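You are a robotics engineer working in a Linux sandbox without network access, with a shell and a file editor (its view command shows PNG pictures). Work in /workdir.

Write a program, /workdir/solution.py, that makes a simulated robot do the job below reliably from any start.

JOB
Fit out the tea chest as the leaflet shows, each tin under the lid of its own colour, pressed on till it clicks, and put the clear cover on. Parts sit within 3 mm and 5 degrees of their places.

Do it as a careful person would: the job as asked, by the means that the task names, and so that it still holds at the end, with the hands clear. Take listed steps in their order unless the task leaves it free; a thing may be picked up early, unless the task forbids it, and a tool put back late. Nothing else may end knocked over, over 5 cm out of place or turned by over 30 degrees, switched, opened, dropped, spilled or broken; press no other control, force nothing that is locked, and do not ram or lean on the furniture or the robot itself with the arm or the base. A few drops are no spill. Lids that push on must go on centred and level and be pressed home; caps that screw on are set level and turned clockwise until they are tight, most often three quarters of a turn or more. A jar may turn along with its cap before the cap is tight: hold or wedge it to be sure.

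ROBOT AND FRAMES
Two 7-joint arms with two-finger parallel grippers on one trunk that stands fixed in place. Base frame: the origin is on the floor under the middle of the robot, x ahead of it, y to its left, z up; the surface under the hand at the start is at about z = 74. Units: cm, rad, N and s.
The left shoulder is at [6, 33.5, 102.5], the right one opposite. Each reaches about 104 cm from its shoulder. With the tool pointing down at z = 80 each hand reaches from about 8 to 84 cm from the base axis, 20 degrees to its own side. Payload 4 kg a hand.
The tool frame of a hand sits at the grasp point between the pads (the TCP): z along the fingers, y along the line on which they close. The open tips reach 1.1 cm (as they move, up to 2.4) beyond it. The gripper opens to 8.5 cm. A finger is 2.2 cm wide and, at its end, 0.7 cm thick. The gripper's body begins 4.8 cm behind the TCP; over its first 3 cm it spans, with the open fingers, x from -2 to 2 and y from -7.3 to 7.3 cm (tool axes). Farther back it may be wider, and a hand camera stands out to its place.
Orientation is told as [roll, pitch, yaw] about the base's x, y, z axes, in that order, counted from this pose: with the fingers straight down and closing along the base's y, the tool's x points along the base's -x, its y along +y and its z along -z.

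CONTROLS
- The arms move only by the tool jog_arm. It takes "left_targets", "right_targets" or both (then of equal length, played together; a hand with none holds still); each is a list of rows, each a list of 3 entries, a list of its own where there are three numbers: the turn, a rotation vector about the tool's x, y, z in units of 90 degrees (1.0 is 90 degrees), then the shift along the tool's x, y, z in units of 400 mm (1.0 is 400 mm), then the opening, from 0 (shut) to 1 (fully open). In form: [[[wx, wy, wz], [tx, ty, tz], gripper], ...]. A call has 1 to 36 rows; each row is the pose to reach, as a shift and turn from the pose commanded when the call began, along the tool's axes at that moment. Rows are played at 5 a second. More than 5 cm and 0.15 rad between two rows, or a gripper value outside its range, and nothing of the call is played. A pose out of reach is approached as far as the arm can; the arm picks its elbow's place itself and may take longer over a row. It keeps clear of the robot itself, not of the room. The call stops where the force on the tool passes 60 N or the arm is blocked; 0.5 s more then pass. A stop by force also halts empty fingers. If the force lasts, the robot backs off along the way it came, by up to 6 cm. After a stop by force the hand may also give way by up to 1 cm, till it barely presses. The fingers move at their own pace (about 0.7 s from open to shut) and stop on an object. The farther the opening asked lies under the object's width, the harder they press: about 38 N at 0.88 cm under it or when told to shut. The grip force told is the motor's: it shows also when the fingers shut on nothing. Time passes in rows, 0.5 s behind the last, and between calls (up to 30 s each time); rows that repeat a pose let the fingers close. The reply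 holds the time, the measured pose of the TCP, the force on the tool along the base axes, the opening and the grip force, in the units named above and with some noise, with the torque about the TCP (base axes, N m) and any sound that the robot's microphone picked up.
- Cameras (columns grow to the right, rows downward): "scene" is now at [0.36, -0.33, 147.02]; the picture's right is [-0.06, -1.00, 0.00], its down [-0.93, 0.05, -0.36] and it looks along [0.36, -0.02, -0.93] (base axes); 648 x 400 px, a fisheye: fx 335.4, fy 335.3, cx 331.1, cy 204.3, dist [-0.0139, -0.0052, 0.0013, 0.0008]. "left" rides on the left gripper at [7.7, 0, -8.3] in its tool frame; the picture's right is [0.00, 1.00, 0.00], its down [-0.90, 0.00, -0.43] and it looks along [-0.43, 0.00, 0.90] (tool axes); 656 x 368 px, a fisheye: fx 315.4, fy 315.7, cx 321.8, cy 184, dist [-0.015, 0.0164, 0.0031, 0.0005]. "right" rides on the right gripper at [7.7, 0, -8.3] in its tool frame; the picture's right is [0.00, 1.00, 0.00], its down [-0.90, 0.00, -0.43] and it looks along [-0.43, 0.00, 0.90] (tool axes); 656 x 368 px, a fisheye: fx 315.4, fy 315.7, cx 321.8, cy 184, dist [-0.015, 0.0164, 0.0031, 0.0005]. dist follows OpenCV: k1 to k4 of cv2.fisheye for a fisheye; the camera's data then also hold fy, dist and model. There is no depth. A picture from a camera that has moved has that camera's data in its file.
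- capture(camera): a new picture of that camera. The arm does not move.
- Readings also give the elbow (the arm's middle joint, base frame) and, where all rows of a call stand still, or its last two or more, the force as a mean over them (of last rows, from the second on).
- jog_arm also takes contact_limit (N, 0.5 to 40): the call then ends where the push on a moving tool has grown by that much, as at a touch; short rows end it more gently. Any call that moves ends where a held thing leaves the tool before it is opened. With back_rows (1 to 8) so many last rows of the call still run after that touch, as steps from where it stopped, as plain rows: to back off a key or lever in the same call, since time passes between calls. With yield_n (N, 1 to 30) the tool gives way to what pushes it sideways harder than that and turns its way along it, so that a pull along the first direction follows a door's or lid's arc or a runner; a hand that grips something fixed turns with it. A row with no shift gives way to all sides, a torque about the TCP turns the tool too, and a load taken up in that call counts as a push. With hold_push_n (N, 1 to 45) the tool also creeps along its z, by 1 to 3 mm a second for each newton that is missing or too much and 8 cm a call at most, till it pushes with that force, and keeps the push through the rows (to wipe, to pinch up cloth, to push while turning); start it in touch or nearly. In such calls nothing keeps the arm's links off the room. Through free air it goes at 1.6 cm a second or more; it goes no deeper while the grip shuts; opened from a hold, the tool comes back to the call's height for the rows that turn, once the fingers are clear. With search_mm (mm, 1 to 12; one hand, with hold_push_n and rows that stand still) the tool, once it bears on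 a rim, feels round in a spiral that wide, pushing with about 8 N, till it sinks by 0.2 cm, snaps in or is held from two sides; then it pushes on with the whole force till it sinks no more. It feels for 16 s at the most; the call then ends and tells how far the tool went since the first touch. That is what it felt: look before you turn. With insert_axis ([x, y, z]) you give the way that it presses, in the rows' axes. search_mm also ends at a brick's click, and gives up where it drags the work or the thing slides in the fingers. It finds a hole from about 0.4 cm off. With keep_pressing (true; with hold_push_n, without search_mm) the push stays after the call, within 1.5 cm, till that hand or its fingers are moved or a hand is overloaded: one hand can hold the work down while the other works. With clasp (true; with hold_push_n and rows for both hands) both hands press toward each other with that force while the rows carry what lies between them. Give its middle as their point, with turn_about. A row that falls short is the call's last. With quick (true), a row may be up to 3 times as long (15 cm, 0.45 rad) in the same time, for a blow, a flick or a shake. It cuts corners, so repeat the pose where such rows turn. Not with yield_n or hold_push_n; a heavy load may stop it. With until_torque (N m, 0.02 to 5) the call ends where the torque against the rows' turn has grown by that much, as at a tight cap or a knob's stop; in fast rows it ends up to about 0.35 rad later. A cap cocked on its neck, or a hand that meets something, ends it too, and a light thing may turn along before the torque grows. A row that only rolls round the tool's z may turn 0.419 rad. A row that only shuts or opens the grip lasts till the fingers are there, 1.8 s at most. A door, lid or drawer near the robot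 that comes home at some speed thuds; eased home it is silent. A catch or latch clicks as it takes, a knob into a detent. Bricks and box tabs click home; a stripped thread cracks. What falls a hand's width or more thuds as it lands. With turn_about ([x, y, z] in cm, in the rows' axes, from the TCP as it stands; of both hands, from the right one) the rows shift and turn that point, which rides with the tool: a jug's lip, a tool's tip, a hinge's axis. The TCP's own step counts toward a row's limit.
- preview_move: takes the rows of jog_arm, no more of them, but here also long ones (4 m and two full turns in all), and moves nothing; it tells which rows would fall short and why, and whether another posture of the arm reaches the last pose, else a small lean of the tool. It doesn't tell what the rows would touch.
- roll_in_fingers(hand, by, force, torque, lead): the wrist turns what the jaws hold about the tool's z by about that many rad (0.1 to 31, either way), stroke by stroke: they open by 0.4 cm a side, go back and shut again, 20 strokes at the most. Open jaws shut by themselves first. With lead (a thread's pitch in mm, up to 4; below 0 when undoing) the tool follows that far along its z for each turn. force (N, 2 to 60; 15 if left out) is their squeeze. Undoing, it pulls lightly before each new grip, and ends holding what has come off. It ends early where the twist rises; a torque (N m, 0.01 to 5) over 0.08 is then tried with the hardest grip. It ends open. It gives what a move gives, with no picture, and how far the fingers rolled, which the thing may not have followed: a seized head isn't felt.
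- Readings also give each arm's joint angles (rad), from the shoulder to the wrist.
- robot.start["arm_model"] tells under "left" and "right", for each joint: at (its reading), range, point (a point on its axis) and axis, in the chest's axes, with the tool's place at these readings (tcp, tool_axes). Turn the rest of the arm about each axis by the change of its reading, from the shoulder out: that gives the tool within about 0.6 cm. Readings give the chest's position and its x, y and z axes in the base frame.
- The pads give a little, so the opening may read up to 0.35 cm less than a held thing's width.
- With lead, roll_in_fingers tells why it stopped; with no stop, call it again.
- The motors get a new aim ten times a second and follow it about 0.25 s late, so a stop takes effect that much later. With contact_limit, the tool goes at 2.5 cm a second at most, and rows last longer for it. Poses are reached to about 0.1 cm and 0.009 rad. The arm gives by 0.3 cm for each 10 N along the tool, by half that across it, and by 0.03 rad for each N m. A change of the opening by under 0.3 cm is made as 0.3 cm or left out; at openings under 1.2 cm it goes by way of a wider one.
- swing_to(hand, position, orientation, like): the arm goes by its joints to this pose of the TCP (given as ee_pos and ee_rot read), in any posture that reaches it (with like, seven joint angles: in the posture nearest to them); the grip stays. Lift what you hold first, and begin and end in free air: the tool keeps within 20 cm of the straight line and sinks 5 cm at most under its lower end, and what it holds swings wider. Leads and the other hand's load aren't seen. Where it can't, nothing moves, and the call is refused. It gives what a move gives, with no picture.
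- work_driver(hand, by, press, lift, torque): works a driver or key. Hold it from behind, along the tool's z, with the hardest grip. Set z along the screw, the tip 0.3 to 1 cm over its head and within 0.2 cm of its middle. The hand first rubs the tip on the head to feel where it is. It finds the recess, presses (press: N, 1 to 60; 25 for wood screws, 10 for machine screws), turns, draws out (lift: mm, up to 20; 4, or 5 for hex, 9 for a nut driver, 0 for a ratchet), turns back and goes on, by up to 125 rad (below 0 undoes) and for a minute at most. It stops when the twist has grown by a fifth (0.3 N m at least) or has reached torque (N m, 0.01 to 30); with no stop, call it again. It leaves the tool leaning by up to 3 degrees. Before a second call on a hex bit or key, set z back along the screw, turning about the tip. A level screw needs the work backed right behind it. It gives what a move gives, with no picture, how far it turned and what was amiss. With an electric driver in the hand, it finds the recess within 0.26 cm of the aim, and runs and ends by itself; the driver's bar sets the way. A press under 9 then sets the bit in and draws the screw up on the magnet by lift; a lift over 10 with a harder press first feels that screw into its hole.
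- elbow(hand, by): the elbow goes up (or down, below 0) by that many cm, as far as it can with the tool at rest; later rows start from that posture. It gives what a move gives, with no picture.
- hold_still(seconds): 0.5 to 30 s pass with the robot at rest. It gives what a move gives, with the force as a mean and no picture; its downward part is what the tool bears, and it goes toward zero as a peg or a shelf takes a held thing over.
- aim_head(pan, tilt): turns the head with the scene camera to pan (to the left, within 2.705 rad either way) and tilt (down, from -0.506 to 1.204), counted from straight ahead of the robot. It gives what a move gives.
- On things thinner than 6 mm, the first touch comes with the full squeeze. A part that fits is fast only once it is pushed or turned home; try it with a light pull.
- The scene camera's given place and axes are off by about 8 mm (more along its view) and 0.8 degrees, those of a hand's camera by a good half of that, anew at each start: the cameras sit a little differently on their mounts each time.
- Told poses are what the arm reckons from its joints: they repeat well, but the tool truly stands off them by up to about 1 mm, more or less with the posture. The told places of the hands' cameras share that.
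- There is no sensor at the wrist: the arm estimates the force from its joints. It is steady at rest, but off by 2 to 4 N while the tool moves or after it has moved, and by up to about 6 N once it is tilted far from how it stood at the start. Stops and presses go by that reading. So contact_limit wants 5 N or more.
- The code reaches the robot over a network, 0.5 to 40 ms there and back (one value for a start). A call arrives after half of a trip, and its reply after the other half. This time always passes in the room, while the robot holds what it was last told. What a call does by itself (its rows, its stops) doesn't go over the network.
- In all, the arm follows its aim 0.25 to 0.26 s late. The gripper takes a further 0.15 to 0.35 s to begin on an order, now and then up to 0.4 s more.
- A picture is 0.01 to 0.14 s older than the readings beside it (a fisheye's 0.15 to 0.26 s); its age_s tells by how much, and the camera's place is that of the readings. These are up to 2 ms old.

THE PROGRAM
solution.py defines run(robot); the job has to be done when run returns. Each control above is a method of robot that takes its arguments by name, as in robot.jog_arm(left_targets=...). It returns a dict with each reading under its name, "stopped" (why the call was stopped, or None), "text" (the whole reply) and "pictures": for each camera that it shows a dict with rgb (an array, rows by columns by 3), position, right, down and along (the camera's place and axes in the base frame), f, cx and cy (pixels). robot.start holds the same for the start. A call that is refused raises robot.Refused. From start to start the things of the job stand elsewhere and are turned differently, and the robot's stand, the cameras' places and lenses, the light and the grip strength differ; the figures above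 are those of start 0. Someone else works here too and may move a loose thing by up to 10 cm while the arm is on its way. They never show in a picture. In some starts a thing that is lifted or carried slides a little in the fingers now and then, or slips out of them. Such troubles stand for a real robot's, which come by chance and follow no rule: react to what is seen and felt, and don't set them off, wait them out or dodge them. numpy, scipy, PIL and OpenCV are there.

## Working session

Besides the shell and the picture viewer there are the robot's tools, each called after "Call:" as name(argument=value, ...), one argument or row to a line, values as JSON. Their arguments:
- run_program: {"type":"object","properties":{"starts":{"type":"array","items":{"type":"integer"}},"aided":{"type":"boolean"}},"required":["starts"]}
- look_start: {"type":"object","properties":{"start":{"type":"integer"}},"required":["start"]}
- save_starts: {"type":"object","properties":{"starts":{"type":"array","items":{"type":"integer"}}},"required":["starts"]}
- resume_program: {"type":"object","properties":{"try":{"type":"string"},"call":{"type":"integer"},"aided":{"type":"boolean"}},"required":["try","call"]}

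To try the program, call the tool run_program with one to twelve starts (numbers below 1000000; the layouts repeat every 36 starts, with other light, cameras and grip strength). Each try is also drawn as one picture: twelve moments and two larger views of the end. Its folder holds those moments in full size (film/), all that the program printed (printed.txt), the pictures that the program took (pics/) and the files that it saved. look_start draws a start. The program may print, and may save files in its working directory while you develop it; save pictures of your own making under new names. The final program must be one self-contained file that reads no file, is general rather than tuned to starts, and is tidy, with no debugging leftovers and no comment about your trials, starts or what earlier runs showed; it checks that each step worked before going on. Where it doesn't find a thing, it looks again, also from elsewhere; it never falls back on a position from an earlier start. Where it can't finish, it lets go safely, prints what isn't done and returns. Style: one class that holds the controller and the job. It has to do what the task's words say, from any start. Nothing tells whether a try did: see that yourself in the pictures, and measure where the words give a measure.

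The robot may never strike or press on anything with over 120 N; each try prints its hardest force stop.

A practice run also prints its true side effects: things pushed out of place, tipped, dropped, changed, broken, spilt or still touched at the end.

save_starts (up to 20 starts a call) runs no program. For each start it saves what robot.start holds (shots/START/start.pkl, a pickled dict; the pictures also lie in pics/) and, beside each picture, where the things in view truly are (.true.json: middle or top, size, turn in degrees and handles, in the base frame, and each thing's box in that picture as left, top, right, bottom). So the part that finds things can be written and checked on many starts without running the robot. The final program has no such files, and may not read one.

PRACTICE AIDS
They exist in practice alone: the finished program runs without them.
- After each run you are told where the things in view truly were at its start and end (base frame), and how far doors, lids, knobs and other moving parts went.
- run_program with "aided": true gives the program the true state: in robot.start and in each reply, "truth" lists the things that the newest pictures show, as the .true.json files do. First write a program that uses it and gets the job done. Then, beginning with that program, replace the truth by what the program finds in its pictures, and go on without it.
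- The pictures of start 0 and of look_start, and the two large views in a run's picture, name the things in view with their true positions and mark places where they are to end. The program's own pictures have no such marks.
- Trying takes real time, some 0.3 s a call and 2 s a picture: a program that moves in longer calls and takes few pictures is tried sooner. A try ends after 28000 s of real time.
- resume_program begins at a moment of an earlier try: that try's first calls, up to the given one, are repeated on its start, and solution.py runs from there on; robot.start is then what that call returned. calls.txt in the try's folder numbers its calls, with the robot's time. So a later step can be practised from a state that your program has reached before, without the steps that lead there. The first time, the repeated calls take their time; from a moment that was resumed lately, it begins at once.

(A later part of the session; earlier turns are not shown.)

Call:
run_program(
  starts=[24,25,26,27,28,29,30,31,32,33,34,35],
  aided=false,
)

```text
start 24: the program ran to its end; ended at 660 s after 375 calls; force stops 0; side effects: none; picture: runs/040_start24/film.png
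truly, at the start (base frame, cm): tea chest middle [61.6, 9.7, 76.1], turned -80.0 degrees; short divider middle [71.0, 39.2, 77.5], turned -96.0 degrees; short divider middle [74.0, 38.9, 77.5], turned -96.0 degrees; short divider middle [77.0, 38.5, 77.5], turned -96.0 degrees; long divider middle [79.9, 38.2, 77.5], turned -96.0 degrees; red tea tin middle [60.5, 33.5, 76.6], turned -144.0 degrees; green tea tin middle [44.8, 15.7, 76.6], turned 153.0 degrees; yellow tea tin middle [60.8, 46.4, 76.6], turned 92.0 degrees; blue tea tin middle [49.2, 34.1, 76.6], turned -90.0 degrees; white tea tin middle [42.1, 44.9, 76.6], turned -26.0 degrees; purple tea tin middle [39.8, 25.7, 76.6], turned -141.0 degrees; tea scoop middle [76.9, 6.7, 75.1], turned -170.0 degrees; clear chest cover middle [86.3, -27.5, 77.0], turned -100.0 degrees; red tin lid middle [37.0, -24.0, 74.6], turned 120.0 degrees; green tin lid middle [65.3, -32.1, 74.6], turned 101.0 degrees; yellow tin lid middle [70.7, -19.0, 74.6], turned 170.0 degrees
truly, at the end (base frame, cm): tea chest middle [61.6, 9.7, 76.1], turned -80.0 degrees; short divider middle [60.6, 15.3, 76.4], turned -170.0 degrees; short divider middle [61.8, 8.9, 76.4], turned -170.0 degrees; short divider middle [62.9, 2.5, 76.4], turned -170.0 degrees; long divider middle [61.3, 11.6, 76.4], turned -80.0 degrees; red tea tin middle [63.3, 19.0, 77.3], turned -159.0 degrees; green tea tin middle [64.4, 12.7, 77.3], turned 147.0 degrees; yellow tea tin middle [65.6, 6.3, 77.3], turned 59.0 degrees; blue tea tin middle [57.0, 17.8, 77.3], turned -103.0 degrees; white tea tin middle [58.0, 11.5, 77.3], turned -61.0 degrees; purple tea tin middle [59.1, 5.1, 77.3], turned -147.0 degrees; tea scoop middle [63.3, -0.4, 75.8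], turned -80.0 degrees; clear chest cover middle [61.5, 9.7, 79.8], turned -80.0 degrees; red tin lid middle [63.3, 19.0, 79.6], turned 165.0 degrees; green tin lid middle [64.4, 12.7, 79.6], turned 138.0 degrees; yellow tin lid middle [65.6, 6.3, 79.6], turned -162.0 degrees
The tea chest is fitted out.

start 25: the program ran to its end; ended at 668 s after 373 calls; force stops 0; side effects: none; picture: runs/040_start25/film.png
truly, at the start (base frame, cm): tea chest middle [57.0, 0.0, 76.1], turned -94.0 degrees; short divider middle [65.8, 34.8, 77.5], turned -92.0 degrees; short divider middle [68.8, 34.7, 77.5], turned -92.0 degrees; short divider middle [71.8, 34.6, 77.5], turned -92.0 degrees; long divider middle [74.8, 34.5, 77.5], turned -92.0 degrees; red tea tin middle [55.6, 36.8, 76.6], turned 25.0 degrees; green tea tin middle [65.2, 49.0, 76.6], turned 145.0 degrees; yellow tea tin middle [36.0, 30.6, 76.6], turned -106.0 degrees; blue tea tin middle [43.1, 20.6, 76.6], turned -168.0 degrees; white tea tin middle [72.3, 0.3, 76.6], turned 173.0 degrees; purple tea tin middle [37.3, 2.6, 76.6], turned 169.0 degrees; tea scoop middle [50.5, 25.2, 75.1], turned -169.0 degrees; clear chest cover middle [75.0, -40.5, 77.0], turned 2.0 degrees; red tin lid middle [36.4, -29.8, 74.6], turned -139.0 degrees; green tin lid middle [53.4, -42.9, 74.6], turned 156.0 degrees; yellow tin lid middle [40.9, -39.9, 74.6], turned 113.0 degrees
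truly, at the end (base frame, cm): tea chest middle [57.0, 0.1, 76.1], turned -94.0 degrees; short divider middle [57.5, 5.7, 76.4], turned 177.0 degrees; short divider middle [57.0, -0.8, 76.4], turned 176.0 degrees; short divider middle [56.6, -7.3, 76.4], turned 176.0 degrees; long divider middle [57.2, 2.0, 76.4], turned -94.0 degrees; red tea tin middle [61.0, 8.6, 77.3], turned -11.0 degrees; green tea tin middle [60.5, 2.3, 77.3], turned 99.0 degrees; yellow tea tin middle [60.1, -4.3, 77.3], turned -129.0 degrees; blue tea tin middle [54.4, 9.2, 77.3], turned -174.0 degrees; white tea tin middle [54.1, 2.7, 77.3], turned -167.0 degrees; purple tea tin middle [53.6, -3.8, 77.3], turned 179.0 degrees; tea scoop middle [56.3, -10.1, 75.8], turned -93.0 degrees; clear chest cover middle [57.0, 0.0, 79.8], turned 87.0 degrees; red tin lid middle [61.0, 8.6, 79.6], turned -99.0 degrees; green tin lid middle [60.5, 2.3, 79.6], turned -153.0 degrees; yellow tin lid middle [60.1, -4.3, 79.6], turned 156.0 degrees
The tea chest is fitted out.

start 26: the program ran to its end; ended at 712 s after 392 calls; force stops 0; side effects: none; picture: runs/040_start26/film.png
truly, at the start (base frame, cm): tea chest middle [37.2, -4.7, 76.1], turned 75.0 degrees; short divider middle [62.1, 24.6, 77.5], turned -108.0 degrees; short divider middle [65.0, 23.7, 77.5], turned -108.0 degrees; short divider middle [67.8, 22.8, 77.5], turned -108.0 degrees; long divider middle [70.7, 21.8, 77.5], turned -108.0 degrees; red tea tin middle [70.2, -0.3, 76.6], turned -26.0 degrees; green tea tin middle [67.2, 36.7, 76.6], turned -1.0 degrees; yellow tea tin middle [60.5, -3.8, 76.6], turned -154.0 degrees; blue tea tin middle [59.3, 38.9, 76.6], turned 145.0 degrees; white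 tea tin middle [61.0, 6.7, 76.6], turned -36.0 degrees; purple tea tin middle [47.5, 33.3, 76.6], turned 54.0 degrees; tea scoop middle [64.2, -19.3, 75.1], turned 23.0 degrees; clear chest cover middle [81.1, -37.2, 77.0], turned -179.0 degrees; red tin lid middle [46.5, -56.3, 74.6], turned -97.0 degrees; green tin lid middle [71.6, -52.9, 74.6], turned -51.0 degrees; yellow tin lid middle [38.6, -29.7, 74.6], turned 143.0 degrees
truly, at the end (base frame, cm): tea chest middle [37.2, -4.7, 76.1], turned 75.0 degrees; short divider middle [35.7, -10.1, 76.4], turned 165.0 degrees; short divider middle [37.4, -3.9, 76.4], turned 165.0 degrees; short divider middle [39.1, 2.4, 76.4], turned 165.0 degrees; long divider middle [36.7, -6.6, 76.4], turned 75.0 degrees; red tea tin middle [31.7, -12.5, 77.3], turned -53.0 degrees; green tea tin middle [33.5, -6.2, 77.3], turned -66.0 degrees; yellow tea tin middle [35.2, 0.0, 77.3], turned -166.0 degrees; blue tea tin middle [38.1, -14.1, 77.3], turned 80.0 degrees; white tea tin middle [39.8, -7.9, 77.3], turned -64.0 degrees; purple tea tin middle [41.4, -1.5, 77.3], turned 14.0 degrees; tea scoop middle [39.9, 5.1, 75.8], turned 74.0 degrees; clear chest cover middle [37.2, -4.7, 79.8], turned -105.0 degrees; red tin lid middle [31.7, -12.5, 79.6], turned -26.0 degrees; green tin lid middle [33.5, -6.2, 79.6], turned 2.0 degrees; yellow tin lid middle [35.2, 0.0, 79.6], turned -173.0 degrees
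The tea chest is fitted out.

start 27: the program ran to its end; ended at 845 s after 465 calls; force stops 0; side effects: none; picture: runs/040_start27/film.png
truly, at the start (base frame, cm): tea chest middle [46.6, 4.3, 76.1], turned 7.0 degrees; short divider middle [63.6, 31.6, 77.5], turned -91.0 degrees; short divider middle [66.6, 31.5, 77.5], turned -91.0 degrees; short divider middle [69.6, 31.5, 77.5], turned -91.0 degrees; long divider middle [72.6, 31.4, 77.5], turned -91.0 degrees; red tea tin middle [43.5, 18.7, 76.6], turned -78.0 degrees; green tea tin middle [53.6, 41.1, 76.6], turned 112.0 degrees; yellow tea tin middle [66.8, 17.5, 76.6], turned 141.0 degrees; blue tea tin middle [40.6, 38.2, 76.6], turned -75.0 degrees; white tea tin middle [85.8, 35.5, 76.6], turned 129.0 degrees; purple tea tin middle [56.4, 21.0, 76.6], turned -103.0 degrees; tea scoop middle [69.5, 0.9, 75.1], turned 97.0 degrees; clear chest cover middle [79.3, -35.9, 77.0], turned 29.0 degrees; red tin lid middle [29.6, -31.6, 74.6], turned -20.0 degrees; green tin lid middle [54.0, -36.2, 74.6], turned -6.0 degrees; yellow tin lid middle [32.6, -17.2, 74.6], turned 93.0 degrees
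truly, at the end (base frame, cm): tea chest middle [46.6, 4.3, 76.1], turned 7.0 degrees; short divider middle [41.1, 3.6, 76.4], turned 97.0 degrees; short divider middle [47.5, 4.5, 76.4], turned -83.0 degrees; short divider middle [54.0, 5.4, 76.4], turned -83.0 degrees; long divider middle [44.8, 4.2, 76.4], turned 8.0 degrees; red tea tin middle [37.5, 6.4, 77.3], turned -104.0 degrees; green tea tin middle [43.9, 7.4, 77.3], turned 58.0 degrees; yellow tea tin middle [50.4, 8.1, 77.3], turned 120.0 degrees; blue tea tin middle [38.3, 0.0, 77.3], turned -123.0 degrees; white tea tin middle [44.7, 0.8, 77.3], turned 80.0 degrees; purple tea tin middle [51.3, 1.7, 77.3], turned -119.0 degrees; tea scoop middle [56.6, 5.5, 75.8], turned 8.0 degrees; clear chest cover middle [46.6, 4.3, 79.8], turned 8.0 degrees; red tin lid middle [37.5, 6.4, 79.6], turned 9.0 degrees; green tin lid middle [43.9, 7.4, 79.6], turned 45.0 degrees; yellow tin lid middle [50.4, 8.1, 79.6], turned 103.0 degrees
The tea chest is fitted out.

start 28: the program ran to its end; ended at 711 s after 411 calls; force stops 0; side effects: none; picture: runs/040_start28/film.png
truly, at the start (base frame, cm): tea chest middle [58.6, 2.8, 76.1], turned -89.0 degrees; short divider middle [65.3, 33.1, 77.5], turned -85.0 degrees; short divider middle [68.2, 33.4, 77.5], turned -85.0 degrees; short divider middle [71.2, 33.6, 77.5], turned -85.0 degrees; long divider middle [74.2, 33.9, 77.5], turned -85.0 degrees; red tea tin middle [82.0, 37.6, 76.6], turned 12.0 degrees; green tea tin middle [39.1, 15.0, 76.6], turned -7.0 degrees; yellow tea tin middle [72.7, 10.1, 76.6], turned -139.0 degrees; blue tea tin middle [43.8, 44.3, 76.6], turned -48.0 degrees; white tea tin middle [44.9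, -1.9, 76.6], turned -169.0 degrees; purple tea tin middle [38.1, 27.3, 76.6], turned 149.0 degrees; tea scoop middle [50.6, 28.3, 75.1], turned -139.0 degrees; clear chest cover middle [73.2, -37.8, 77.0], turned 90.0 degrees; red tin lid middle [49.9, -30.7, 74.6], turned -71.0 degrees; green tin lid middle [42.0, -45.1, 74.6], turned 144.0 degrees; yellow tin lid middle [36.8, -4.7, 74.6], turned 9.0 degrees
truly, at the end (base frame, cm): tea chest middle [58.6, 2.8, 76.1], turned -89.0 degrees; short divider middle [58.5, 8.4, 76.4], turned -179.0 degrees; short divider middle [58.6, 1.9, 76.4], turned -179.0 degrees; short divider middle [58.7, -4.6, 76.4], turned -179.0 degrees; long divider middle [58.6, 4.7, 76.4], turned -89.0 degrees; red tea tin middle [61.6, 11.8, 77.3], turned -14.0 degrees; green tea tin middle [61.8, 5.3, 77.3], turned -2.0 degrees; yellow tea tin middle [62.0, -1.4, 77.3], turned -122.0 degrees; blue tea tin middle [55.2, 11.6, 77.3], turned -95.0 degrees; white tea tin middle [55.2, 5.1, 77.3], turned -175.0 degrees; purple tea tin middle [55.5, -1.4, 77.3], turned 120.0 degrees; tea scoop middle [58.6, -7.5, 75.8], turned -89.0 degrees; clear chest cover middle [58.5, 2.7, 79.8], turned 90.0 degrees; red tin lid middle [61.6, 11.8, 79.6], turned -35.0 degrees; green tin lid middle [61.8, 5.3, 79.6], turned -170.0 degrees; yellow tin lid middle [62.0, -1.4, 79.6], turned -9.0 degrees
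The tea chest is fitted out.

start 29: the program ran to its end; ended at 680 s after 378 calls; force stops 0; side effects: none; picture: runs/040_start29/film.png
truly, at the start (base frame, cm): tea chest middle [57.3, 0.8, 76.1], turned -89.0 degrees; short divider middle [66.0, 32.0, 77.5], turned -90.0 degrees; short divider middle [69.0, 32.0, 77.5], turned -90.0 degrees; short divider middle [72.0, 32.0, 77.5], turned -90.0 degrees; long divider middle [75.0, 32.0, 77.5], turned -90.0 degrees; red tea tin middle [70.0, 14.4, 76.6], turned -92.0 degrees; green tea tin middle [44.1, 8.5, 76.6], turned -22.0 degrees; yellow tea tin middle [54.8, 47.9, 76.6], turned -150.0 degrees; blue tea tin middle [56.0, 34.5, 76.6], turned 33.0 degrees; white tea tin middle [45.2, 38.8, 76.6], turned 81.0 degrees; purple tea tin middle [73.2, 49.8, 76.6], turned -83.0 degrees; tea scoop middle [71.3, -1.3, 75.1], turned 9.0 degrees; clear chest cover middle [77.0, -34.2, 77.0], turned -100.0 degrees; red tin lid middle [48.5, -23.2, 74.6], turned 91.0 degrees; green tin lid middle [51.9, -46.7, 74.6], turned 89.0 degrees; yellow tin lid middle [49.5, -37.3, 74.6], turned 116.0 degrees
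truly, at the end (base frame, cm): tea chest middle [57.3, 0.8, 76.1], turned -89.0 degrees; short divider middle [57.3, 6.4, 76.4], turned -179.0 degrees; short divider middle [57.4, -0.1, 76.4], turned -179.0 degrees; short divider middle [57.4, -6.6, 76.4], turned -179.0 degrees; long divider middle [57.3, 2.7, 76.4], turned -89.0 degrees; red tea tin middle [60.5, 9.8, 77.3], turned -94.0 degrees; green tea tin middle [60.7, 3.2, 77.3], turned -24.0 degrees; yellow tea tin middle [60.6, -3.3, 77.3], turned 164.0 degrees; blue tea tin middle [54.0, 9.6, 77.3], turned 1.0 degrees; white tea tin middle [54.0, 3.1, 77.3], turned 39.0 degrees; purple tea tin middle [54.2, -3.5, 77.3], turned -138.0 degrees; tea scoop middle [57.4, -9.4, 75.8], turned -89.0 degrees; clear chest cover middle [57.3, 0.8, 79.8], turned -89.0 degrees; red tin lid middle [60.5, 9.8, 79.6], turned 124.0 degrees; green tin lid middle [60.7, 3.2, 79.6], turned 138.0 degrees; yellow tin lid middle [60.6, -3.3, 79.6], turned 142.0 degrees
The tea chest is fitted out.

start 30: the program ran to its end; ended at 661 s after 376 calls; force stops 0; side effects: none; picture: runs/040_start30/film.png
truly, at the start (base frame, cm): tea chest middle [62.4, -3.5, 76.1], turned -88.0 degrees; short divider middle [71.4, 30.6, 77.5], turned -86.0 degrees; short divider middle [74.4, 30.8, 77.5], turned -86.0 degrees; short divider middle [77.4, 30.9, 77.5], turned -86.0 degrees; long divider middle [80.4, 31.1, 77.5], turned -86.0 degrees; red tea tin middle [33.8, 29.0, 76.6], turned 173.0 degrees; green tea tin middle [70.8, 42.3, 76.6], turned -95.0 degrees; yellow tea tin middle [57.6, 20.2, 76.6], turned 36.0 degrees; blue tea tin middle [45.1, 42.8, 76.6], turned 57.0 degrees; white tea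 tin middle [46.7, 8.6, 76.6], turned -22.0 degrees; purple tea tin middle [63.9, 30.8, 76.6], turned 43.0 degrees; tea scoop middle [75.4, 15.2, 75.1], turned -167.0 degrees; clear chest cover middle [86.2, -43.1, 77.0], turned -157.0 degrees; red tin lid middle [38.5, -43.9, 74.6], turned -94.0 degrees; green tin lid middle [62.3, -41.7, 74.6], turned -57.0 degrees; yellow tin lid middle [58.6, -27.3, 74.6], turned -124.0 degrees
truly, at the end (base frame, cm): tea chest middle [62.4, -3.5, 76.1], turned -88.0 degrees; short divider middle [62.2, 2.0, 76.4], turned -178.0 degrees; short divider middle [62.4, -4.5, 76.4], turned -178.0 degrees; short divider middle [62.7, -11.0, 76.4], turned 2.0 degrees; long divider middle [62.3, -1.8, 76.4], turned -88.0 degrees; red tea tin middle [65.4, 5.6, 77.3], turned 152.0 degrees; green tea tin middle [65.6, -0.9, 77.3], turned -130.0 degrees; yellow tea tin middle [65.8, -7.5, 77.3], turned 10.0 degrees; blue tea tin middle [58.9, 5.2, 77.3], turned 18.0 degrees; white tea tin middle [59.0, -1.3, 77.3], turned -29.0 degrees; purple tea tin middle [59.4, -7.8, 77.3], turned 7.0 degrees; tea scoop middle [62.7, -13.7, 75.8], turned -88.0 degrees; clear chest cover middle [62.4, -3.4, 79.8], turned -87.0 degrees; red tin lid middle [65.4, 5.6, 79.6], turned -45.0 degrees; green tin lid middle [65.6, -0.9, 79.6], turned -26.0 degrees; yellow tin lid middle [65.8, -7.5, 79.6], turned -116.0 degrees
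The tea chest is fitted out.

start 31: the program ran to its end; ended at 698 s after 398 calls; force stops 0; side effects: none; picture: runs/040_start31/film.png
truly, at the start (base frame, cm): tea chest middle [53.2, -5.8, 76.1], turned -92.0 degrees; short divider middle [68.4, 22.9, 77.5], turned -72.0 degrees; short divider middle [71.2, 23.8, 77.5], turned -72.0 degrees; short divider middle [74.1, 24.8, 77.5], turned -72.0 degrees; long divider middle [76.9, 25.7, 77.5], turned -72.0 degrees; red tea tin middle [68.3, 4.5, 76.6], turned -101.0 degrees; green tea tin middle [38.7, -1.4, 76.6], turned 85.0 degrees; yellow tea tin middle [41.1, 28.0, 76.6], turned -64.0 degrees; blue tea tin middle [52.5, 35.5, 76.6], turned 91.0 degrees; white tea tin middle [47.4, 15.7, 76.6], turned -101.0 degrees; purple tea tin middle [57.6, 20.8, 76.6], turned 86.0 degrees; tea scoop middle [65.8, -7.2, 75.1], turned 1.0 degrees; clear chest cover middle [81.3, -45.4, 77.0], turned 14.0 degrees; red tin lid middle [57.4, -56.4, 74.6], turned 33.0 degrees; green tin lid middle [61.0, -47.6, 74.6], turned -15.0 degrees; yellow tin lid middle [68.1, -20.9, 74.6], turned -81.0 degrees
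truly, at the end (base frame, cm): tea chest middle [53.2, -5.8, 76.1], turned -92.0 degrees; short divider middle [53.4, -0.2, 76.4], turned 178.0 degrees; short divider middle [53.1, -6.7, 76.4], turned 178.0 degrees; short divider middle [52.8, -13.2, 76.4], turned 178.0 degrees; long divider middle [53.3, -3.8, 76.4], turned -93.0 degrees; red tea tin middle [56.9, 2.9, 77.3], turned -99.0 degrees; green tea tin middle [56.6, -3.5, 77.3], turned 77.0 degrees; yellow tea tin middle [56.3, -10.2, 77.3], turned -90.0 degrees; blue tea tin middle [50.3, 3.2, 77.3], turned 55.0 degrees; white tea tin middle [50.0, -3.3, 77.3], turned -114.0 degrees; purple tea tin middle [49.8, -9.8, 77.3], turned 64.0 degrees; tea scoop middle [52.7, -16.0, 75.8], turned -92.0 degrees; clear chest cover middle [53.2, -5.8, 79.8], turned 88.0 degrees; red tin lid middle [56.9, 2.9, 79.6], turned 89.0 degrees; green tin lid middle [56.6, -3.5, 79.6], turned 26.0 degrees; yellow tin lid middle [56.3, -10.2, 79.6], turned -74.0 degrees
The tea chest is fitted out.

start 32: the program ran to its end; ended at 651 s after 363 calls; force stops 0; side effects: none; picture: runs/040_start32/film.png
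truly, at the start (base frame, cm): tea chest middle [62.1, 4.7, 76.1], turned -91.0 degrees; short divider middle [66.0, 37.4, 77.5], turned -77.0 degrees; short divider middle [69.0, 38.1, 77.5], turned -77.0 degrees; short divider middle [71.9, 38.7, 77.5], turned -77.0 degrees; long divider middle [74.8, 39.4, 77.5], turned -77.0 degrees; red tea tin middle [56.3, 23.5, 76.6], turned 70.0 degrees; green tea tin middle [77.8, 17.3, 76.6], turned 79.0 degrees; yellow tea tin middle [34.0, 25.4, 76.6], turned -33.0 degrees; blue tea tin middle [42.1, 36.2, 76.6], turned 129.0 degrees; white tea tin middle [43.7, 11.8, 76.6], turned 19.0 degrees; purple tea tin middle [57.4, 34.6, 76.6], turned -84.0 degrees; tea scoop middle [76.8, -4.3, 75.1], turned -40.0 degrees; clear chest cover middle [86.0, -29.7, 77.0], turned 43.0 degrees; red tin lid middle [35.3, -16.8, 74.6], turned 110.0 degrees; green tin lid middle [49.2, -29.7, 74.6], turned -96.0 degrees; yellow tin lid middle [46.4, -10.2, 74.6], turned 88.0 degrees
truly, at the end (base frame, cm): tea chest middle [62.1, 4.7, 76.1], turned -91.0 degrees; short divider middle [62.3, 10.2, 76.4], turned 179.0 degrees; short divider middle [62.1, 3.7, 76.4], turned 179.0 degrees; short divider middle [62.0, -2.8, 76.4], turned 179.0 degrees; long divider middle [62.2, 6.5, 76.4], turned -91.0 degrees; red tea tin middle [65.7, 13.3, 77.3], turned 53.0 degrees; green tea tin middle [65.5, 7.0, 77.3], turned 64.0 degrees; yellow tea tin middle [65.3, 0.5, 77.3], turned -53.0 degrees; blue tea tin middle [59.2, 13.6, 77.3], turned 106.0 degrees; white tea tin middle [59.0, 7.0, 77.3], turned 30.0 degrees; purple tea tin middle [58.9, 0.6, 77.3], turned -111.0 degrees; tea scoop middle [61.8, -5.5, 75.8], turned -91.0 degrees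; clear chest cover middle [62.2, 4.8, 79.8], turned 89.0 degrees; red tin lid middle [65.7, 13.3, 79.6], turned 151.0 degrees; green tin lid middle [65.5, 7.0, 79.6], turned -62.0 degrees; yellow tin lid middle [65.3, 0.5, 79.6], turned 91.0 degrees
The tea chest is fitted out.

start 33: the program ran to its end; ended at 651 s after 365 calls; force stops 0; side effects: none; picture: runs/040_start33/film.png
truly, at the start (base frame, cm): tea chest middle [55.7, 2.2, 76.1], turned -91.0 degrees; short divider middle [63.3, 32.5, 77.5], turned -84.0 degrees; short divider middle [66.3, 32.8, 77.5], turned -84.0 degrees; short divider middle [69.3, 33.1, 77.5], turned -84.0 degrees; long divider middle [72.3, 33.4, 77.5], turned -84.0 degrees; red tea tin middle [54.2, 29.5, 76.6], turned 3.0 degrees; green tea tin middle [57.8, 21.2, 76.6], turned -74.0 degrees; yellow tea tin middle [51.0, 37.4, 76.6], turned 145.0 degrees; blue tea tin middle [40.5, 46.4, 76.6], turned 61.0 degrees; white tea tin middle [43.3, 25.1, 76.6], turned -71.0 degrees; purple tea tin middle [40.2, 14.9, 76.6], turned -123.0 degrees; tea scoop middle [72.4, 2.8, 75.1], turned 2.0 degrees; clear chest cover middle [76.1, -33.2, 77.0], turned 101.0 degrees; red tin lid middle [50.7, -37.4, 74.6], turned -174.0 degrees; green tin lid middle [60.3, -38.2, 74.6], turned -159.0 degrees; yellow tin lid middle [38.5, -15.5, 74.6], turned -121.0 degrees
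truly, at the end (base frame, cm): tea chest middle [55.7, 2.2, 76.1], turned -91.0 degrees; short divider middle [55.8, 7.7, 76.4], turned 179.0 degrees; short divider middle [55.7, 1.2, 76.4], turned 179.0 degrees; short divider middle [55.6, -5.3, 76.4], turned 179.0 degrees; long divider middle [55.8, 4.0, 76.4], turned -91.0 degrees; red tea tin middle [59.2, 11.0, 77.3], turned -8.0 degrees; green tea tin middle [59.1, 4.5, 77.3], turned -79.0 degrees; yellow tea tin middle [59.0, -2.1, 77.3], turned 105.0 degrees; blue tea tin middle [52.7, 11.1, 77.3], turned 20.0 degrees; white tea tin middle [52.7, 4.6, 77.3], turned -88.0 degrees; purple tea tin middle [52.4, -2.0, 77.3], turned -136.0 degrees; tea scoop middle [55.5, -7.9, 75.8], turned -91.0 degrees; clear chest cover middle [55.8, 2.1, 79.8], turned 89.0 degrees; red tin lid middle [59.2, 11.0, 79.6], turned -139.0 degrees; green tin lid middle [59.1, 4.5, 79.6], turned -122.0 degrees; yellow tin lid middle [59.0, -2.1, 79.6], turned -110.0 degrees
The tea chest is fitted out.

start 34: the program ran to its end; ended at 734 s after 408 calls; force stops 0; side effects: none; picture: runs/040_start34/film.png
truly, at the start (base frame, cm): tea chest middle [49.1, 1.6, 76.1], turned -29.0 degrees; short divider middle [71.2, 27.5, 77.5], turned -54.0 degrees; short divider middle [73.6, 29.2, 77.5], turned -54.0 degrees; short divider middle [76.0, 31.0, 77.5], turned -54.0 degrees; long divider middle [78.4, 32.8, 77.5], turned -54.0 degrees; red tea tin middle [46.2, 35.1, 76.6], turned 98.0 degrees; green tea tin middle [47.0, 26.7, 76.6], turned -14.0 degrees; yellow tea tin middle [95.8, 23.5, 76.6], turned -82.0 degrees; blue tea tin middle [55.3, 44.7, 76.6], turned 18.0 degrees; white tea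 tin middle [59.2, 24.6, 76.6], turned 104.0 degrees; purple tea tin middle [71.5, 16.6, 76.6], turned -100.0 degrees; tea scoop middle [73.0, -5.1, 75.1], turned 112.0 degrees; clear chest cover middle [84.8, -37.2, 77.0], turned -173.0 degrees; red tin lid middle [57.6, -40.8, 74.6], turned 88.0 degrees; green tin lid middle [44.7, -47.0, 74.6], turned -58.0 degrees; yellow tin lid middle [52.3, -21.1, 74.6], turned -81.0 degrees
truly, at the end (base frame, cm): tea chest middle [49.1, 1.5, 76.1], turned -29.0 degrees; short divider middle [44.2, 4.2, 76.4], turned -119.0 degrees; short divider middle [49.8, 1.1, 76.4], turned -119.0 degrees; short divider middle [55.5, -2.1, 76.4], turned -119.0 degrees; long divider middle [47.4, 2.4, 76.4], turned -29.0 degrees; red tea tin middle [43.1, 8.7, 77.3], turned 69.0 degrees; green tea tin middle [48.7, 5.6, 77.3], turned -29.0 degrees; yellow tea tin middle [54.2, 2.4, 77.3], turned 167.0 degrees; blue tea tin middle [39.7, 3.0, 77.3], turned -39.0 degrees; white tea tin middle [45.5, -0.1, 77.3], turned 71.0 degrees; purple tea tin middle [51.2, -3.4, 77.3], turned -127.0 degrees; tea scoop middle [57.8, -3.6, 75.8], turned -29.0 degrees; clear chest cover middle [49.1, 1.5, 79.8], turned 151.0 degrees; red tin lid middle [43.1, 8.7, 79.6], turned 142.0 degrees; green tin lid middle [48.7, 5.6, 79.6], turned 4.0 degrees; yellow tin lid middle [54.2, 2.4, 79.6], turned -51.0 degrees
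The tea chest is fitted out.

start 35: the program ran to its end; ended at 782 s after 425 calls; force stops 0; side effects: none; picture: runs/040_start35/film.png
truly, at the start (base frame, cm): tea chest middle [63.3, -7.6, 76.1], turned -91.0 degrees; short divider middle [70.5, 25.3, 77.5], turned -92.0 degrees; short divider middle [73.5, 25.2, 77.5], turned -92.0 degrees; short divider middle [76.5, 25.1, 77.5], turned -92.0 degrees; long divider middle [79.5, 24.9, 77.5], turned -92.0 degrees; red tea tin middle [61.7, 20.7, 76.6], turned 55.0 degrees; green tea tin middle [44.4, 5.1, 76.6], turned 58.0 degrees; yellow tea tin middle [94.5, 29.0, 76.6], turned 150.0 degrees; blue tea tin middle [50.7, 23.6, 76.6], turned 124.0 degrees; white tea tin middle [49.0, 39.1, 76.6], turned -9.0 degrees; purple tea tin middle [57.4, 46.6, 76.6], turned -150.0 degrees; tea scoop middle [76.8, 2.4, 75.1], turned 161.0 degrees; clear chest cover middle [77.9, -37.4, 77.0], turned -91.0 degrees; red tin lid middle [55.6, -44.6, 74.6], turned 83.0 degrees; green tin lid middle [64.5, -39.6, 74.6], turned -148.0 degrees; yellow tin lid middle [39.4, -37.9, 74.6], turned -72.0 degrees
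truly, at the end (base frame, cm): tea chest middle [63.3, -7.6, 76.1], turned -91.0 degrees; short divider middle [63.4, -2.0, 76.4], turned 179.0 degrees; short divider middle [63.3, -8.5, 76.4], turned 178.0 degrees; short divider middle [63.1, -15.0, 76.4], turned 179.0 degrees; long divider middle [63.3, -5.7, 76.4], turned -92.0 degrees; red tea tin middle [66.8, 1.2, 77.3], turned 37.0 degrees; green tea tin middle [66.8, -5.3, 77.3], turned 44.0 degrees; yellow tea tin middle [66.4, -11.8, 77.3], turned 26.0 degrees; blue tea tin middle [60.3, 1.3, 77.3], turned 107.0 degrees; white tea tin middle [60.3, -5.2, 77.3], turned -53.0 degrees; purple tea tin middle [60.0, -11.7, 77.3], turned 155.0 degrees; tea scoop middle [63.0, -17.9, 75.8], turned -92.0 degrees; clear chest cover middle [63.3, -7.6, 79.8], turned -92.0 degrees; red tin lid middle [66.8, 1.2, 79.6], turned 124.0 degrees; green tin lid middle [66.8, -5.3, 79.6], turned -110.0 degrees; yellow tin lid middle [66.4, -11.8, 79.6], turned -43.0 degrees
The tea chest is fitted out.
```

```bash
cd /workdir; cat > dev/end040.py <<'P'
import numpy as np
# chest x y yaw | 3 shorts, long, red green yellow blue white purple, scoop, cover (x y) | yaw of shorts, long, scoop, cover
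D={
24:"61.6 9.7 -80|60.6 15.3 61.8 8.9 62.9 2.5 61.3 11.6 63.3 19.0 64.4 12.7 65.6 6.3 57.0 17.8 58.0 11.5 59.1 5.1 63.3 -0.4 61.5 9.7|-170 -170 -170 -80 -80 -80",
25:"57.0 0.1 -94|57.5 5.7 57.0 -0.8 56.6 -7.3 57.2 2.0 61.0 8.6 60.5 2.3 60.1 -4.3 54.4 9.2 54.1 2.7 53.6 -3.8 56.3 -10.1 57.0 0.0|177 176 176 -94 -93 87",
26:"37.2 -4.7 75|35.7 -10.1 37.4 -3.9 39.1 2.4 36.7 -6.6 31.7 -12.5 33.5 -6.2 35.2 0.0 38.1 -14.1 39.8 -7.9 41.4 -1.5 39.9 5.1 37.2 -4.7|165 165 165 75 74 -105",
27:"46.6 4.3 7|41.1 3.6 47.5 4.5 54.0 5.4 44.8 4.2 37.5 6.4 43.9 7.4 50.4 8.1 38.3 0.0 44.7 0.8 51.3 1.7 56.6 5.5 46.6 4.3|97 -83 -83 8 8 8",
28:"58.6 2.8 -89|58.5 8.4 58.6 1.9 58.7 -4.6 58.6 4.7 61.6 11.8 61.8 5.3 62.0 -1.4 55.2 11.6 55.2 5.1 55.5 -1.4 58.6 -7.5 58.5 2.7|-179 -179 -179 -89 -89 90",
29:"57.3 0.8 -89|57.3 6.4 57.4 -0.1 57.4 -6.6 57.3 2.7 60.5 9.8 60.7 3.2 60.6 -3.3 54.0 9.6 54.0 3.1 54.2 -3.5 57.4 -9.4 57.3 0.8|-179 -179 -179 -89 -89 -89",
30:"62.4 -3.5 -88|62.2 2.0 62.4 -4.5 62.7 -11.0 62.3 -1.8 65.4 5.6 65.6 -0.9 65.8 -7.5 58.9 5.2 59.0 -1.3 59.4 -7.8 62.7 -13.7 62.4 -3.4|-178 -178 2 -88 -88 -87",
31:"53.2 -5.8 -92|53.4 -0.2 53.1 -6.7 52.8 -13.2 53.3 -3.8 56.9 2.9 56.6 -3.5 56.3 -10.2 50.3 3.2 50.0 -3.3 49.8 -9.8 52.7 -16.0 53.2 -5.8|178 178 178 -93 -92 88",
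32:"62.1 4.7 -91|62.3 10.2 62.1 3.7 62.0 -2.8 62.2 6.5 65.7 13.3 65.5 7.0 65.3 0.5 59.2 13.6 59.0 7.0 58.9 0.6 61.8 -5.5 62.2 4.8|179 179 179 -91 -91 89",
33:"55.7 2.2 -91|55.8 7.7 55.7 1.2 55.6 -5.3 55.8 4.0 59.2 11.0 59.1 4.5 59.0 -2.1 52.7 11.1 52.7 4.6 52.4 -2.0 55.5 -7.9 55.8 2.1|179 179 179 -91 -91 89",
34:"49.1 1.5 -29|44.2 4.2 49.8 1.1 55.5 -2.1 47.4 2.4 43.1 8.7 48.7 5.6 54.2 2.4 39.7 3.0 45.5 -0.1 51.2 -3.4 57.8 -3.6 49.1 1.5|-119 -119 -119 -29 -29 151",
35:"63.3 -7.6 -91|63.4 -2.0 63.3 -8.5 63.1 -15.0 63.3 -5.7 66.8 1.2 66.8 -5.3 66.4 -11.8 60.3 1.3 60.3 -5.2 60.0 -11.7 63.0 -17.9 63.3 -7.6|179 178 179 -92 -92 -92"}
N="s1 s2 s3 long red green yellow blue white purple scoop cover".split()
P=np.array([-5.6,0.9,7.4,-1.85,-8.85+3.25j,-2.35+3.25j,4.15+3.25j,-8.85-3.25j,-2.35-3.25j,4.15-3.25j,10.15,0])
for k,s in D.items():
    c,p,y=[np.array(x.split(),float) for x in s.split('|')]
    z=(p[::2]+1j*p[1::2]-c[0]-1j*c[1])*np.exp(-1j*np.radians(c[2])); e=abs(z-P)
    dy=(y-c[2]-[90,90,90,0,0,0]+90)%180-90
    o=np.argsort(-e)[:2]
    print(k,[f"{N[i]} {e[i]*10:.1f}mm" for i in o],'max turn',abs(dy).max(),'scoop turn',(y[4]-c[2]+180)%360-180)
P
python3 dev/end040.py; head -5 runs/040_start27/calls.txt | cut -c1-200; ls runs/040_start27 runs/040_start27/film
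```

```text
24 ['blue 1.5mm', 'yellow 1.5mm'] max turn 0.0 scoop turn 0.0
25 ['white 1.8mm', 'red 1.7mm'] max turn 1.0 scoop turn 1.0
26 ['yellow 1.6mm', 'red 1.2mm'] max turn 1.0 scoop turn -1.0
27 ['purple 2.2mm', 's3 2.1mm'] max turn 1.0 scoop turn 1.0
28 ['scoop 2.3mm', 'cover 1.4mm'] max turn 1.0 scoop turn 0.0
29 ['green 1.9mm', 'red 1.4mm'] max turn 0.0 scoop turn 0.0
30 ['red 1.5mm', 'long 1.5mm'] max turn 1.0 scoop turn 0.0
31 ['scoop 1.6mm', 'long 1.6mm'] max turn 1.0 scoop turn 0.0
32 ['red 2.7mm', 'blue 2.0mm'] max turn 0.0 scoop turn 0.0
33 ['white 2.1mm', 'yellow 1.5mm'] max turn 0.0 scoop turn 0.0
34 ['scoop 2.5mm', 'red 1.8mm'] max turn 0.0 scoop turn 0.0
35 ['green 2.1mm', 'white 2.1mm'] max turn 1.0 scoop turn -1.0
1 4.8 s jog_arm
2 6.3 s jog_arm
3 11.0 s jog_arm
4 12.6 s jog_arm
5 13.8 s aim_head
runs/040_start27:
calls.txt
film
film.png
pics
printed.txt
solution.py

runs/040_start27/film:
00_0s.png
01_22s.png
02_63s.png
03_95s.png
04_143s.png
05_182s.png
06_258s.png
07_321s.png
08_480s.png
09_601s.png
10_786s.png
11_845s.png
```

View /workdir/runs/040_start27/film.png

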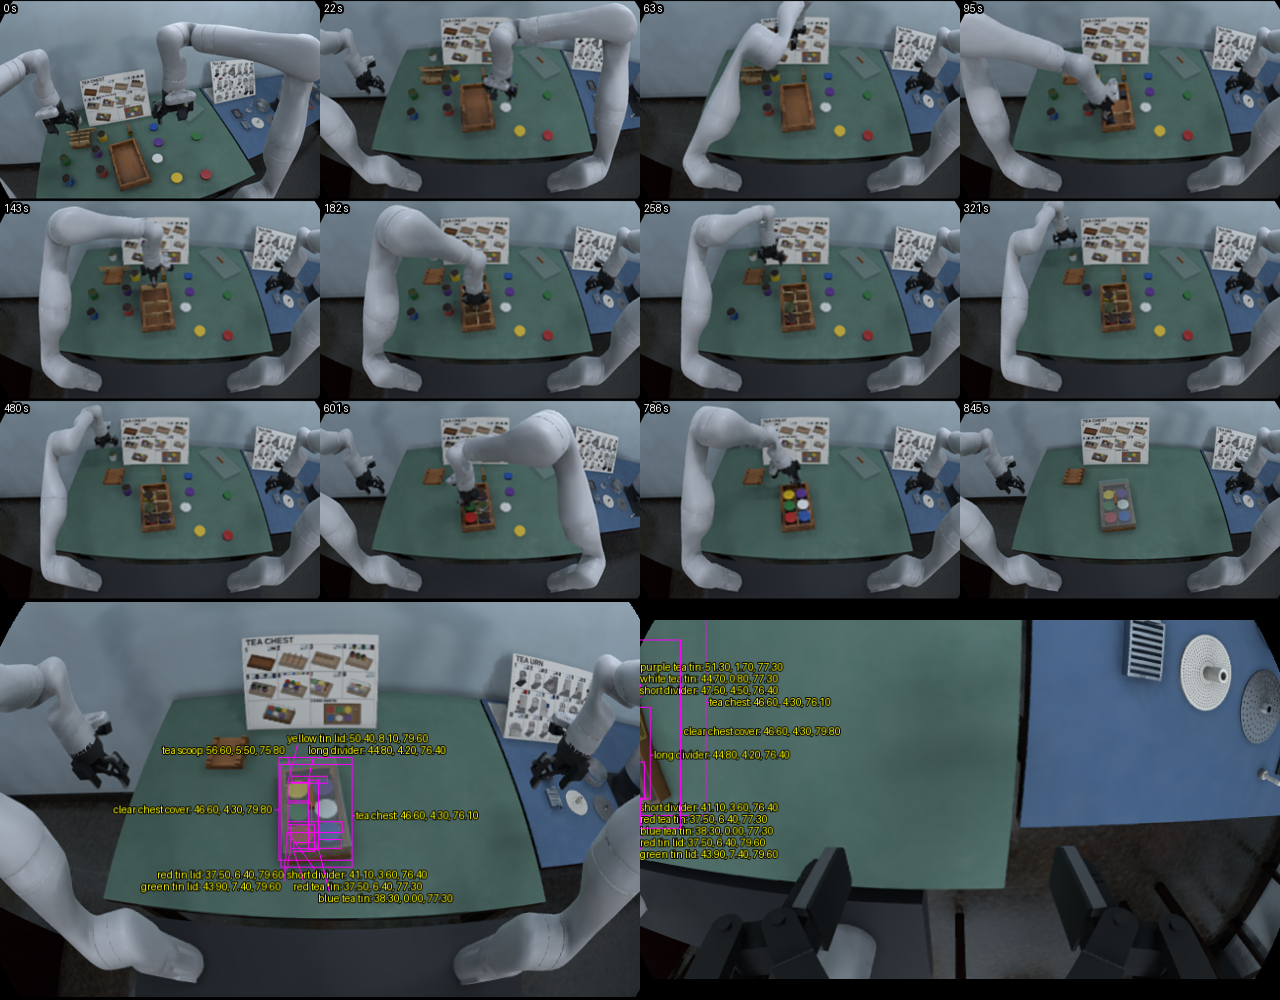

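```bash
cd /workdir; ls runs/040_start27/pics | sed -n 1,12p; cat runs/040_start27/pics/$(ls runs/040_start27/pics | grep json | sed -n 6p); echo; cat > dev/surveys.py <<'P'
import json,glob,os,sys,numpy as np
def load(d):
    F=[f for f in sorted(glob.glob(d+'/pics/*.json'),key=lambda f:int(os.path.basename(f).split('_')[0])) if 'true' not in f and not os.path.basename(f).startswith('000')]
    return [(f,json.load(open(f))) for f in F]
def surveys(d):
    L=load(d); out=[]; i=0
    yaw=[np.arctan2(j['right'][1],j['right'][0]) for f,j in L]; cam=[os.path.basename(f).split('_')[1][:-5] for f,j in L]
    while i<len(L)-3:
        st=[(yaw[k+1]-yaw[k]+np.pi)%(2*np.pi)-np.pi for k in range(i,i+3)]
        if len(set(cam[i:i+4]))==1 and cam[i]!='scene' and all(abs(abs(s)-1.55)<0.12 for s in st) and abs(sum(np.sign(st)))==3:
            out.append((i,L[i:i+4])); i+=4
        else: i+=1
    return L,out,cam
if __name__=='__main__':
    for d in sorted(glob.glob(f'/workdir/runs/{sys.argv[1]}*')):
        L,S,cam=surveys(d)
        print(os.path.basename(d),len(L),'pics, head',cam.count('scene'),'surveys at',[(os.path.basename(g[0][0])[:-5],np.round(np.mean([np.array(j['position'])+24*np.array(j['along']) for f,j in g],0)[:2]).astype(int).tolist()) for i,g in S[2:]], 'swing' if 'swing' in open(d+'/calls.txt').read() else '')
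P
python3 dev/surveys.py 040
```

```text
000_left.json
000_left.png
000_right.json
000_right.png
000_scene.json
000_scene.png
009_scene.json
009_scene.png
013_right.json
013_right.png
016_right.json
016_right.png
{"position": [52.39, 13.38, 97.74], "right": [0.9986, -0.0521, 0.0061], "down": [-0.0496, -0.8994, 0.4344], "along": [-0.0172, -0.4341, -0.9007], "f": 315.4, "cx": 321.8, "cy": 184.0, "fy": 315.7, "dist": [-0.015, 0.0164, 0.0031, 0.0005], "model": "fisheye", "age_s": 0.204}
040_start24 90 pics, head 1 surveys at [('396_left', [61, 10])] 
040_start25 90 pics, head 1 surveys at [('393_left', [57, 0])] 
040_start26 95 pics, head 1 surveys at [('412_right', [37, -5])] 
040_start27 134 pics, head 1 surveys at [('222_left', [86, 36]), ('252_left', [86, 36]), ('282_left', [86, 36]), ('488_left', [47, 4])] 
040_start28 97 pics, head 1 surveys at [('434_left', [59, 3])] 
040_start29 91 pics, head 1 surveys at [('399_right', [57, 1])] 
040_start30 90 pics, head 1 surveys at [('396_left', [62, -4])] 
040_start31 94 pics, head 1 surveys at [('420_right', [53, -6])] 
040_start32 88 pics, head 1 surveys at [('384_right', [62, 5])] 
040_start33 91 pics, head 1 surveys at [('125_left', [54, 29]), ('386_right', [56, 2])] 
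040_start34 94 pics, head 1 surveys at [('429_left', [49, 2])] 
040_start35 102 pics, head 1 surveys at [('436_left', [63, -8])] 
```

```bash
cd /workdir; python3 - <<'P'
import glob,os,cv2,numpy as np
def pics(run,lo,hi): return [f for f in sorted(glob.glob(f'runs/{run}/pics/*.png')) if lo<=int(os.path.basename(f)[:3])<=hi]
F=pics('040_start27',195,312); print([os.path.basename(f)[:-4] for f in F])
def sheet(F,w=5):
    ims=[]
    for f in F:
        im=cv2.resize(cv2.imread(f),(300,168),interpolation=cv2.INTER_AREA); im=(255*(im/255.)**0.75).astype(np.uint8); cv2.putText(im,os.path.basename(f)[:-4],(3,14),0,0.5,(0,255,255)); ims.append(im)
    while len(ims)%w: ims.append(0*ims[0])
    return np.vstack([np.hstack(ims[i:i+w]) for i in range(0,len(ims),w)])
G=pics('040_start33',112,140); print([os.path.basename(f)[:-4] for f in G])
cv2.imwrite('/tmp/a.png',sheet(F[:20])); cv2.imwrite('/tmp/b.png',sheet(G[:10]))
P
sed -n 95,125p runs/040_start33/calls.txt | tr '\n' ';'
```

```text
['196_left', '198_left', '200_left', '202_left', '204_left', '206_left', '209_left', '211_left', '213_left', '215_left', '217_left', '219_left', '222_left', '224_left', '226_left', '228_left', '231_left', '233_left', '235_left', '237_left', '239_left', '241_left', '243_left', '245_left', '248_left', '250_left', '252_left', '254_left', '256_left', '258_left', '261_left', '263_left', '265_left', '267_left', '269_left', '271_left', '273_left', '275_left', '277_left', '280_left', '282_left', '284_left', '286_left', '288_left', '291_left', '293_left', '295_left', '301_left', '308_left', '310_left', '312_left']
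['112_left', '114_left', '116_left', '125_left', '128_left', '130_left', '132_left', '135_left']
95 191.2 s jog_arm;96 192.7 s jog_arm;97 193.8 s jog_arm;98 194.9 s jog_arm;99 195.8 s jog_arm;100 198.8 s jog_arm;101 198.8 s capture;102 202.3 s jog_arm;103 202.3 s capture;104 205.9 s jog_arm;105 205.9 s capture;106 209.5 s jog_arm;107 209.5 s capture;108 224.9 s jog_arm;109 225.0 s capture;110 227.9 s jog_arm;111 229.2 s jog_arm;112 230.5 s jog_arm;113 231.6 s jog_arm;114 234.9 s jog_arm;115 234.9 s capture;116 236.2 s jog_arm;117 238.9 s jog_arm;118 240.6 s jog_arm;119 241.7 s jog_arm;120 243.2 s jog_arm;121 243.2 s capture;122 245.0 s jog_arm;123 245.0 s capture;124 248.2 s jog_arm;125 248.2 s capture;
```

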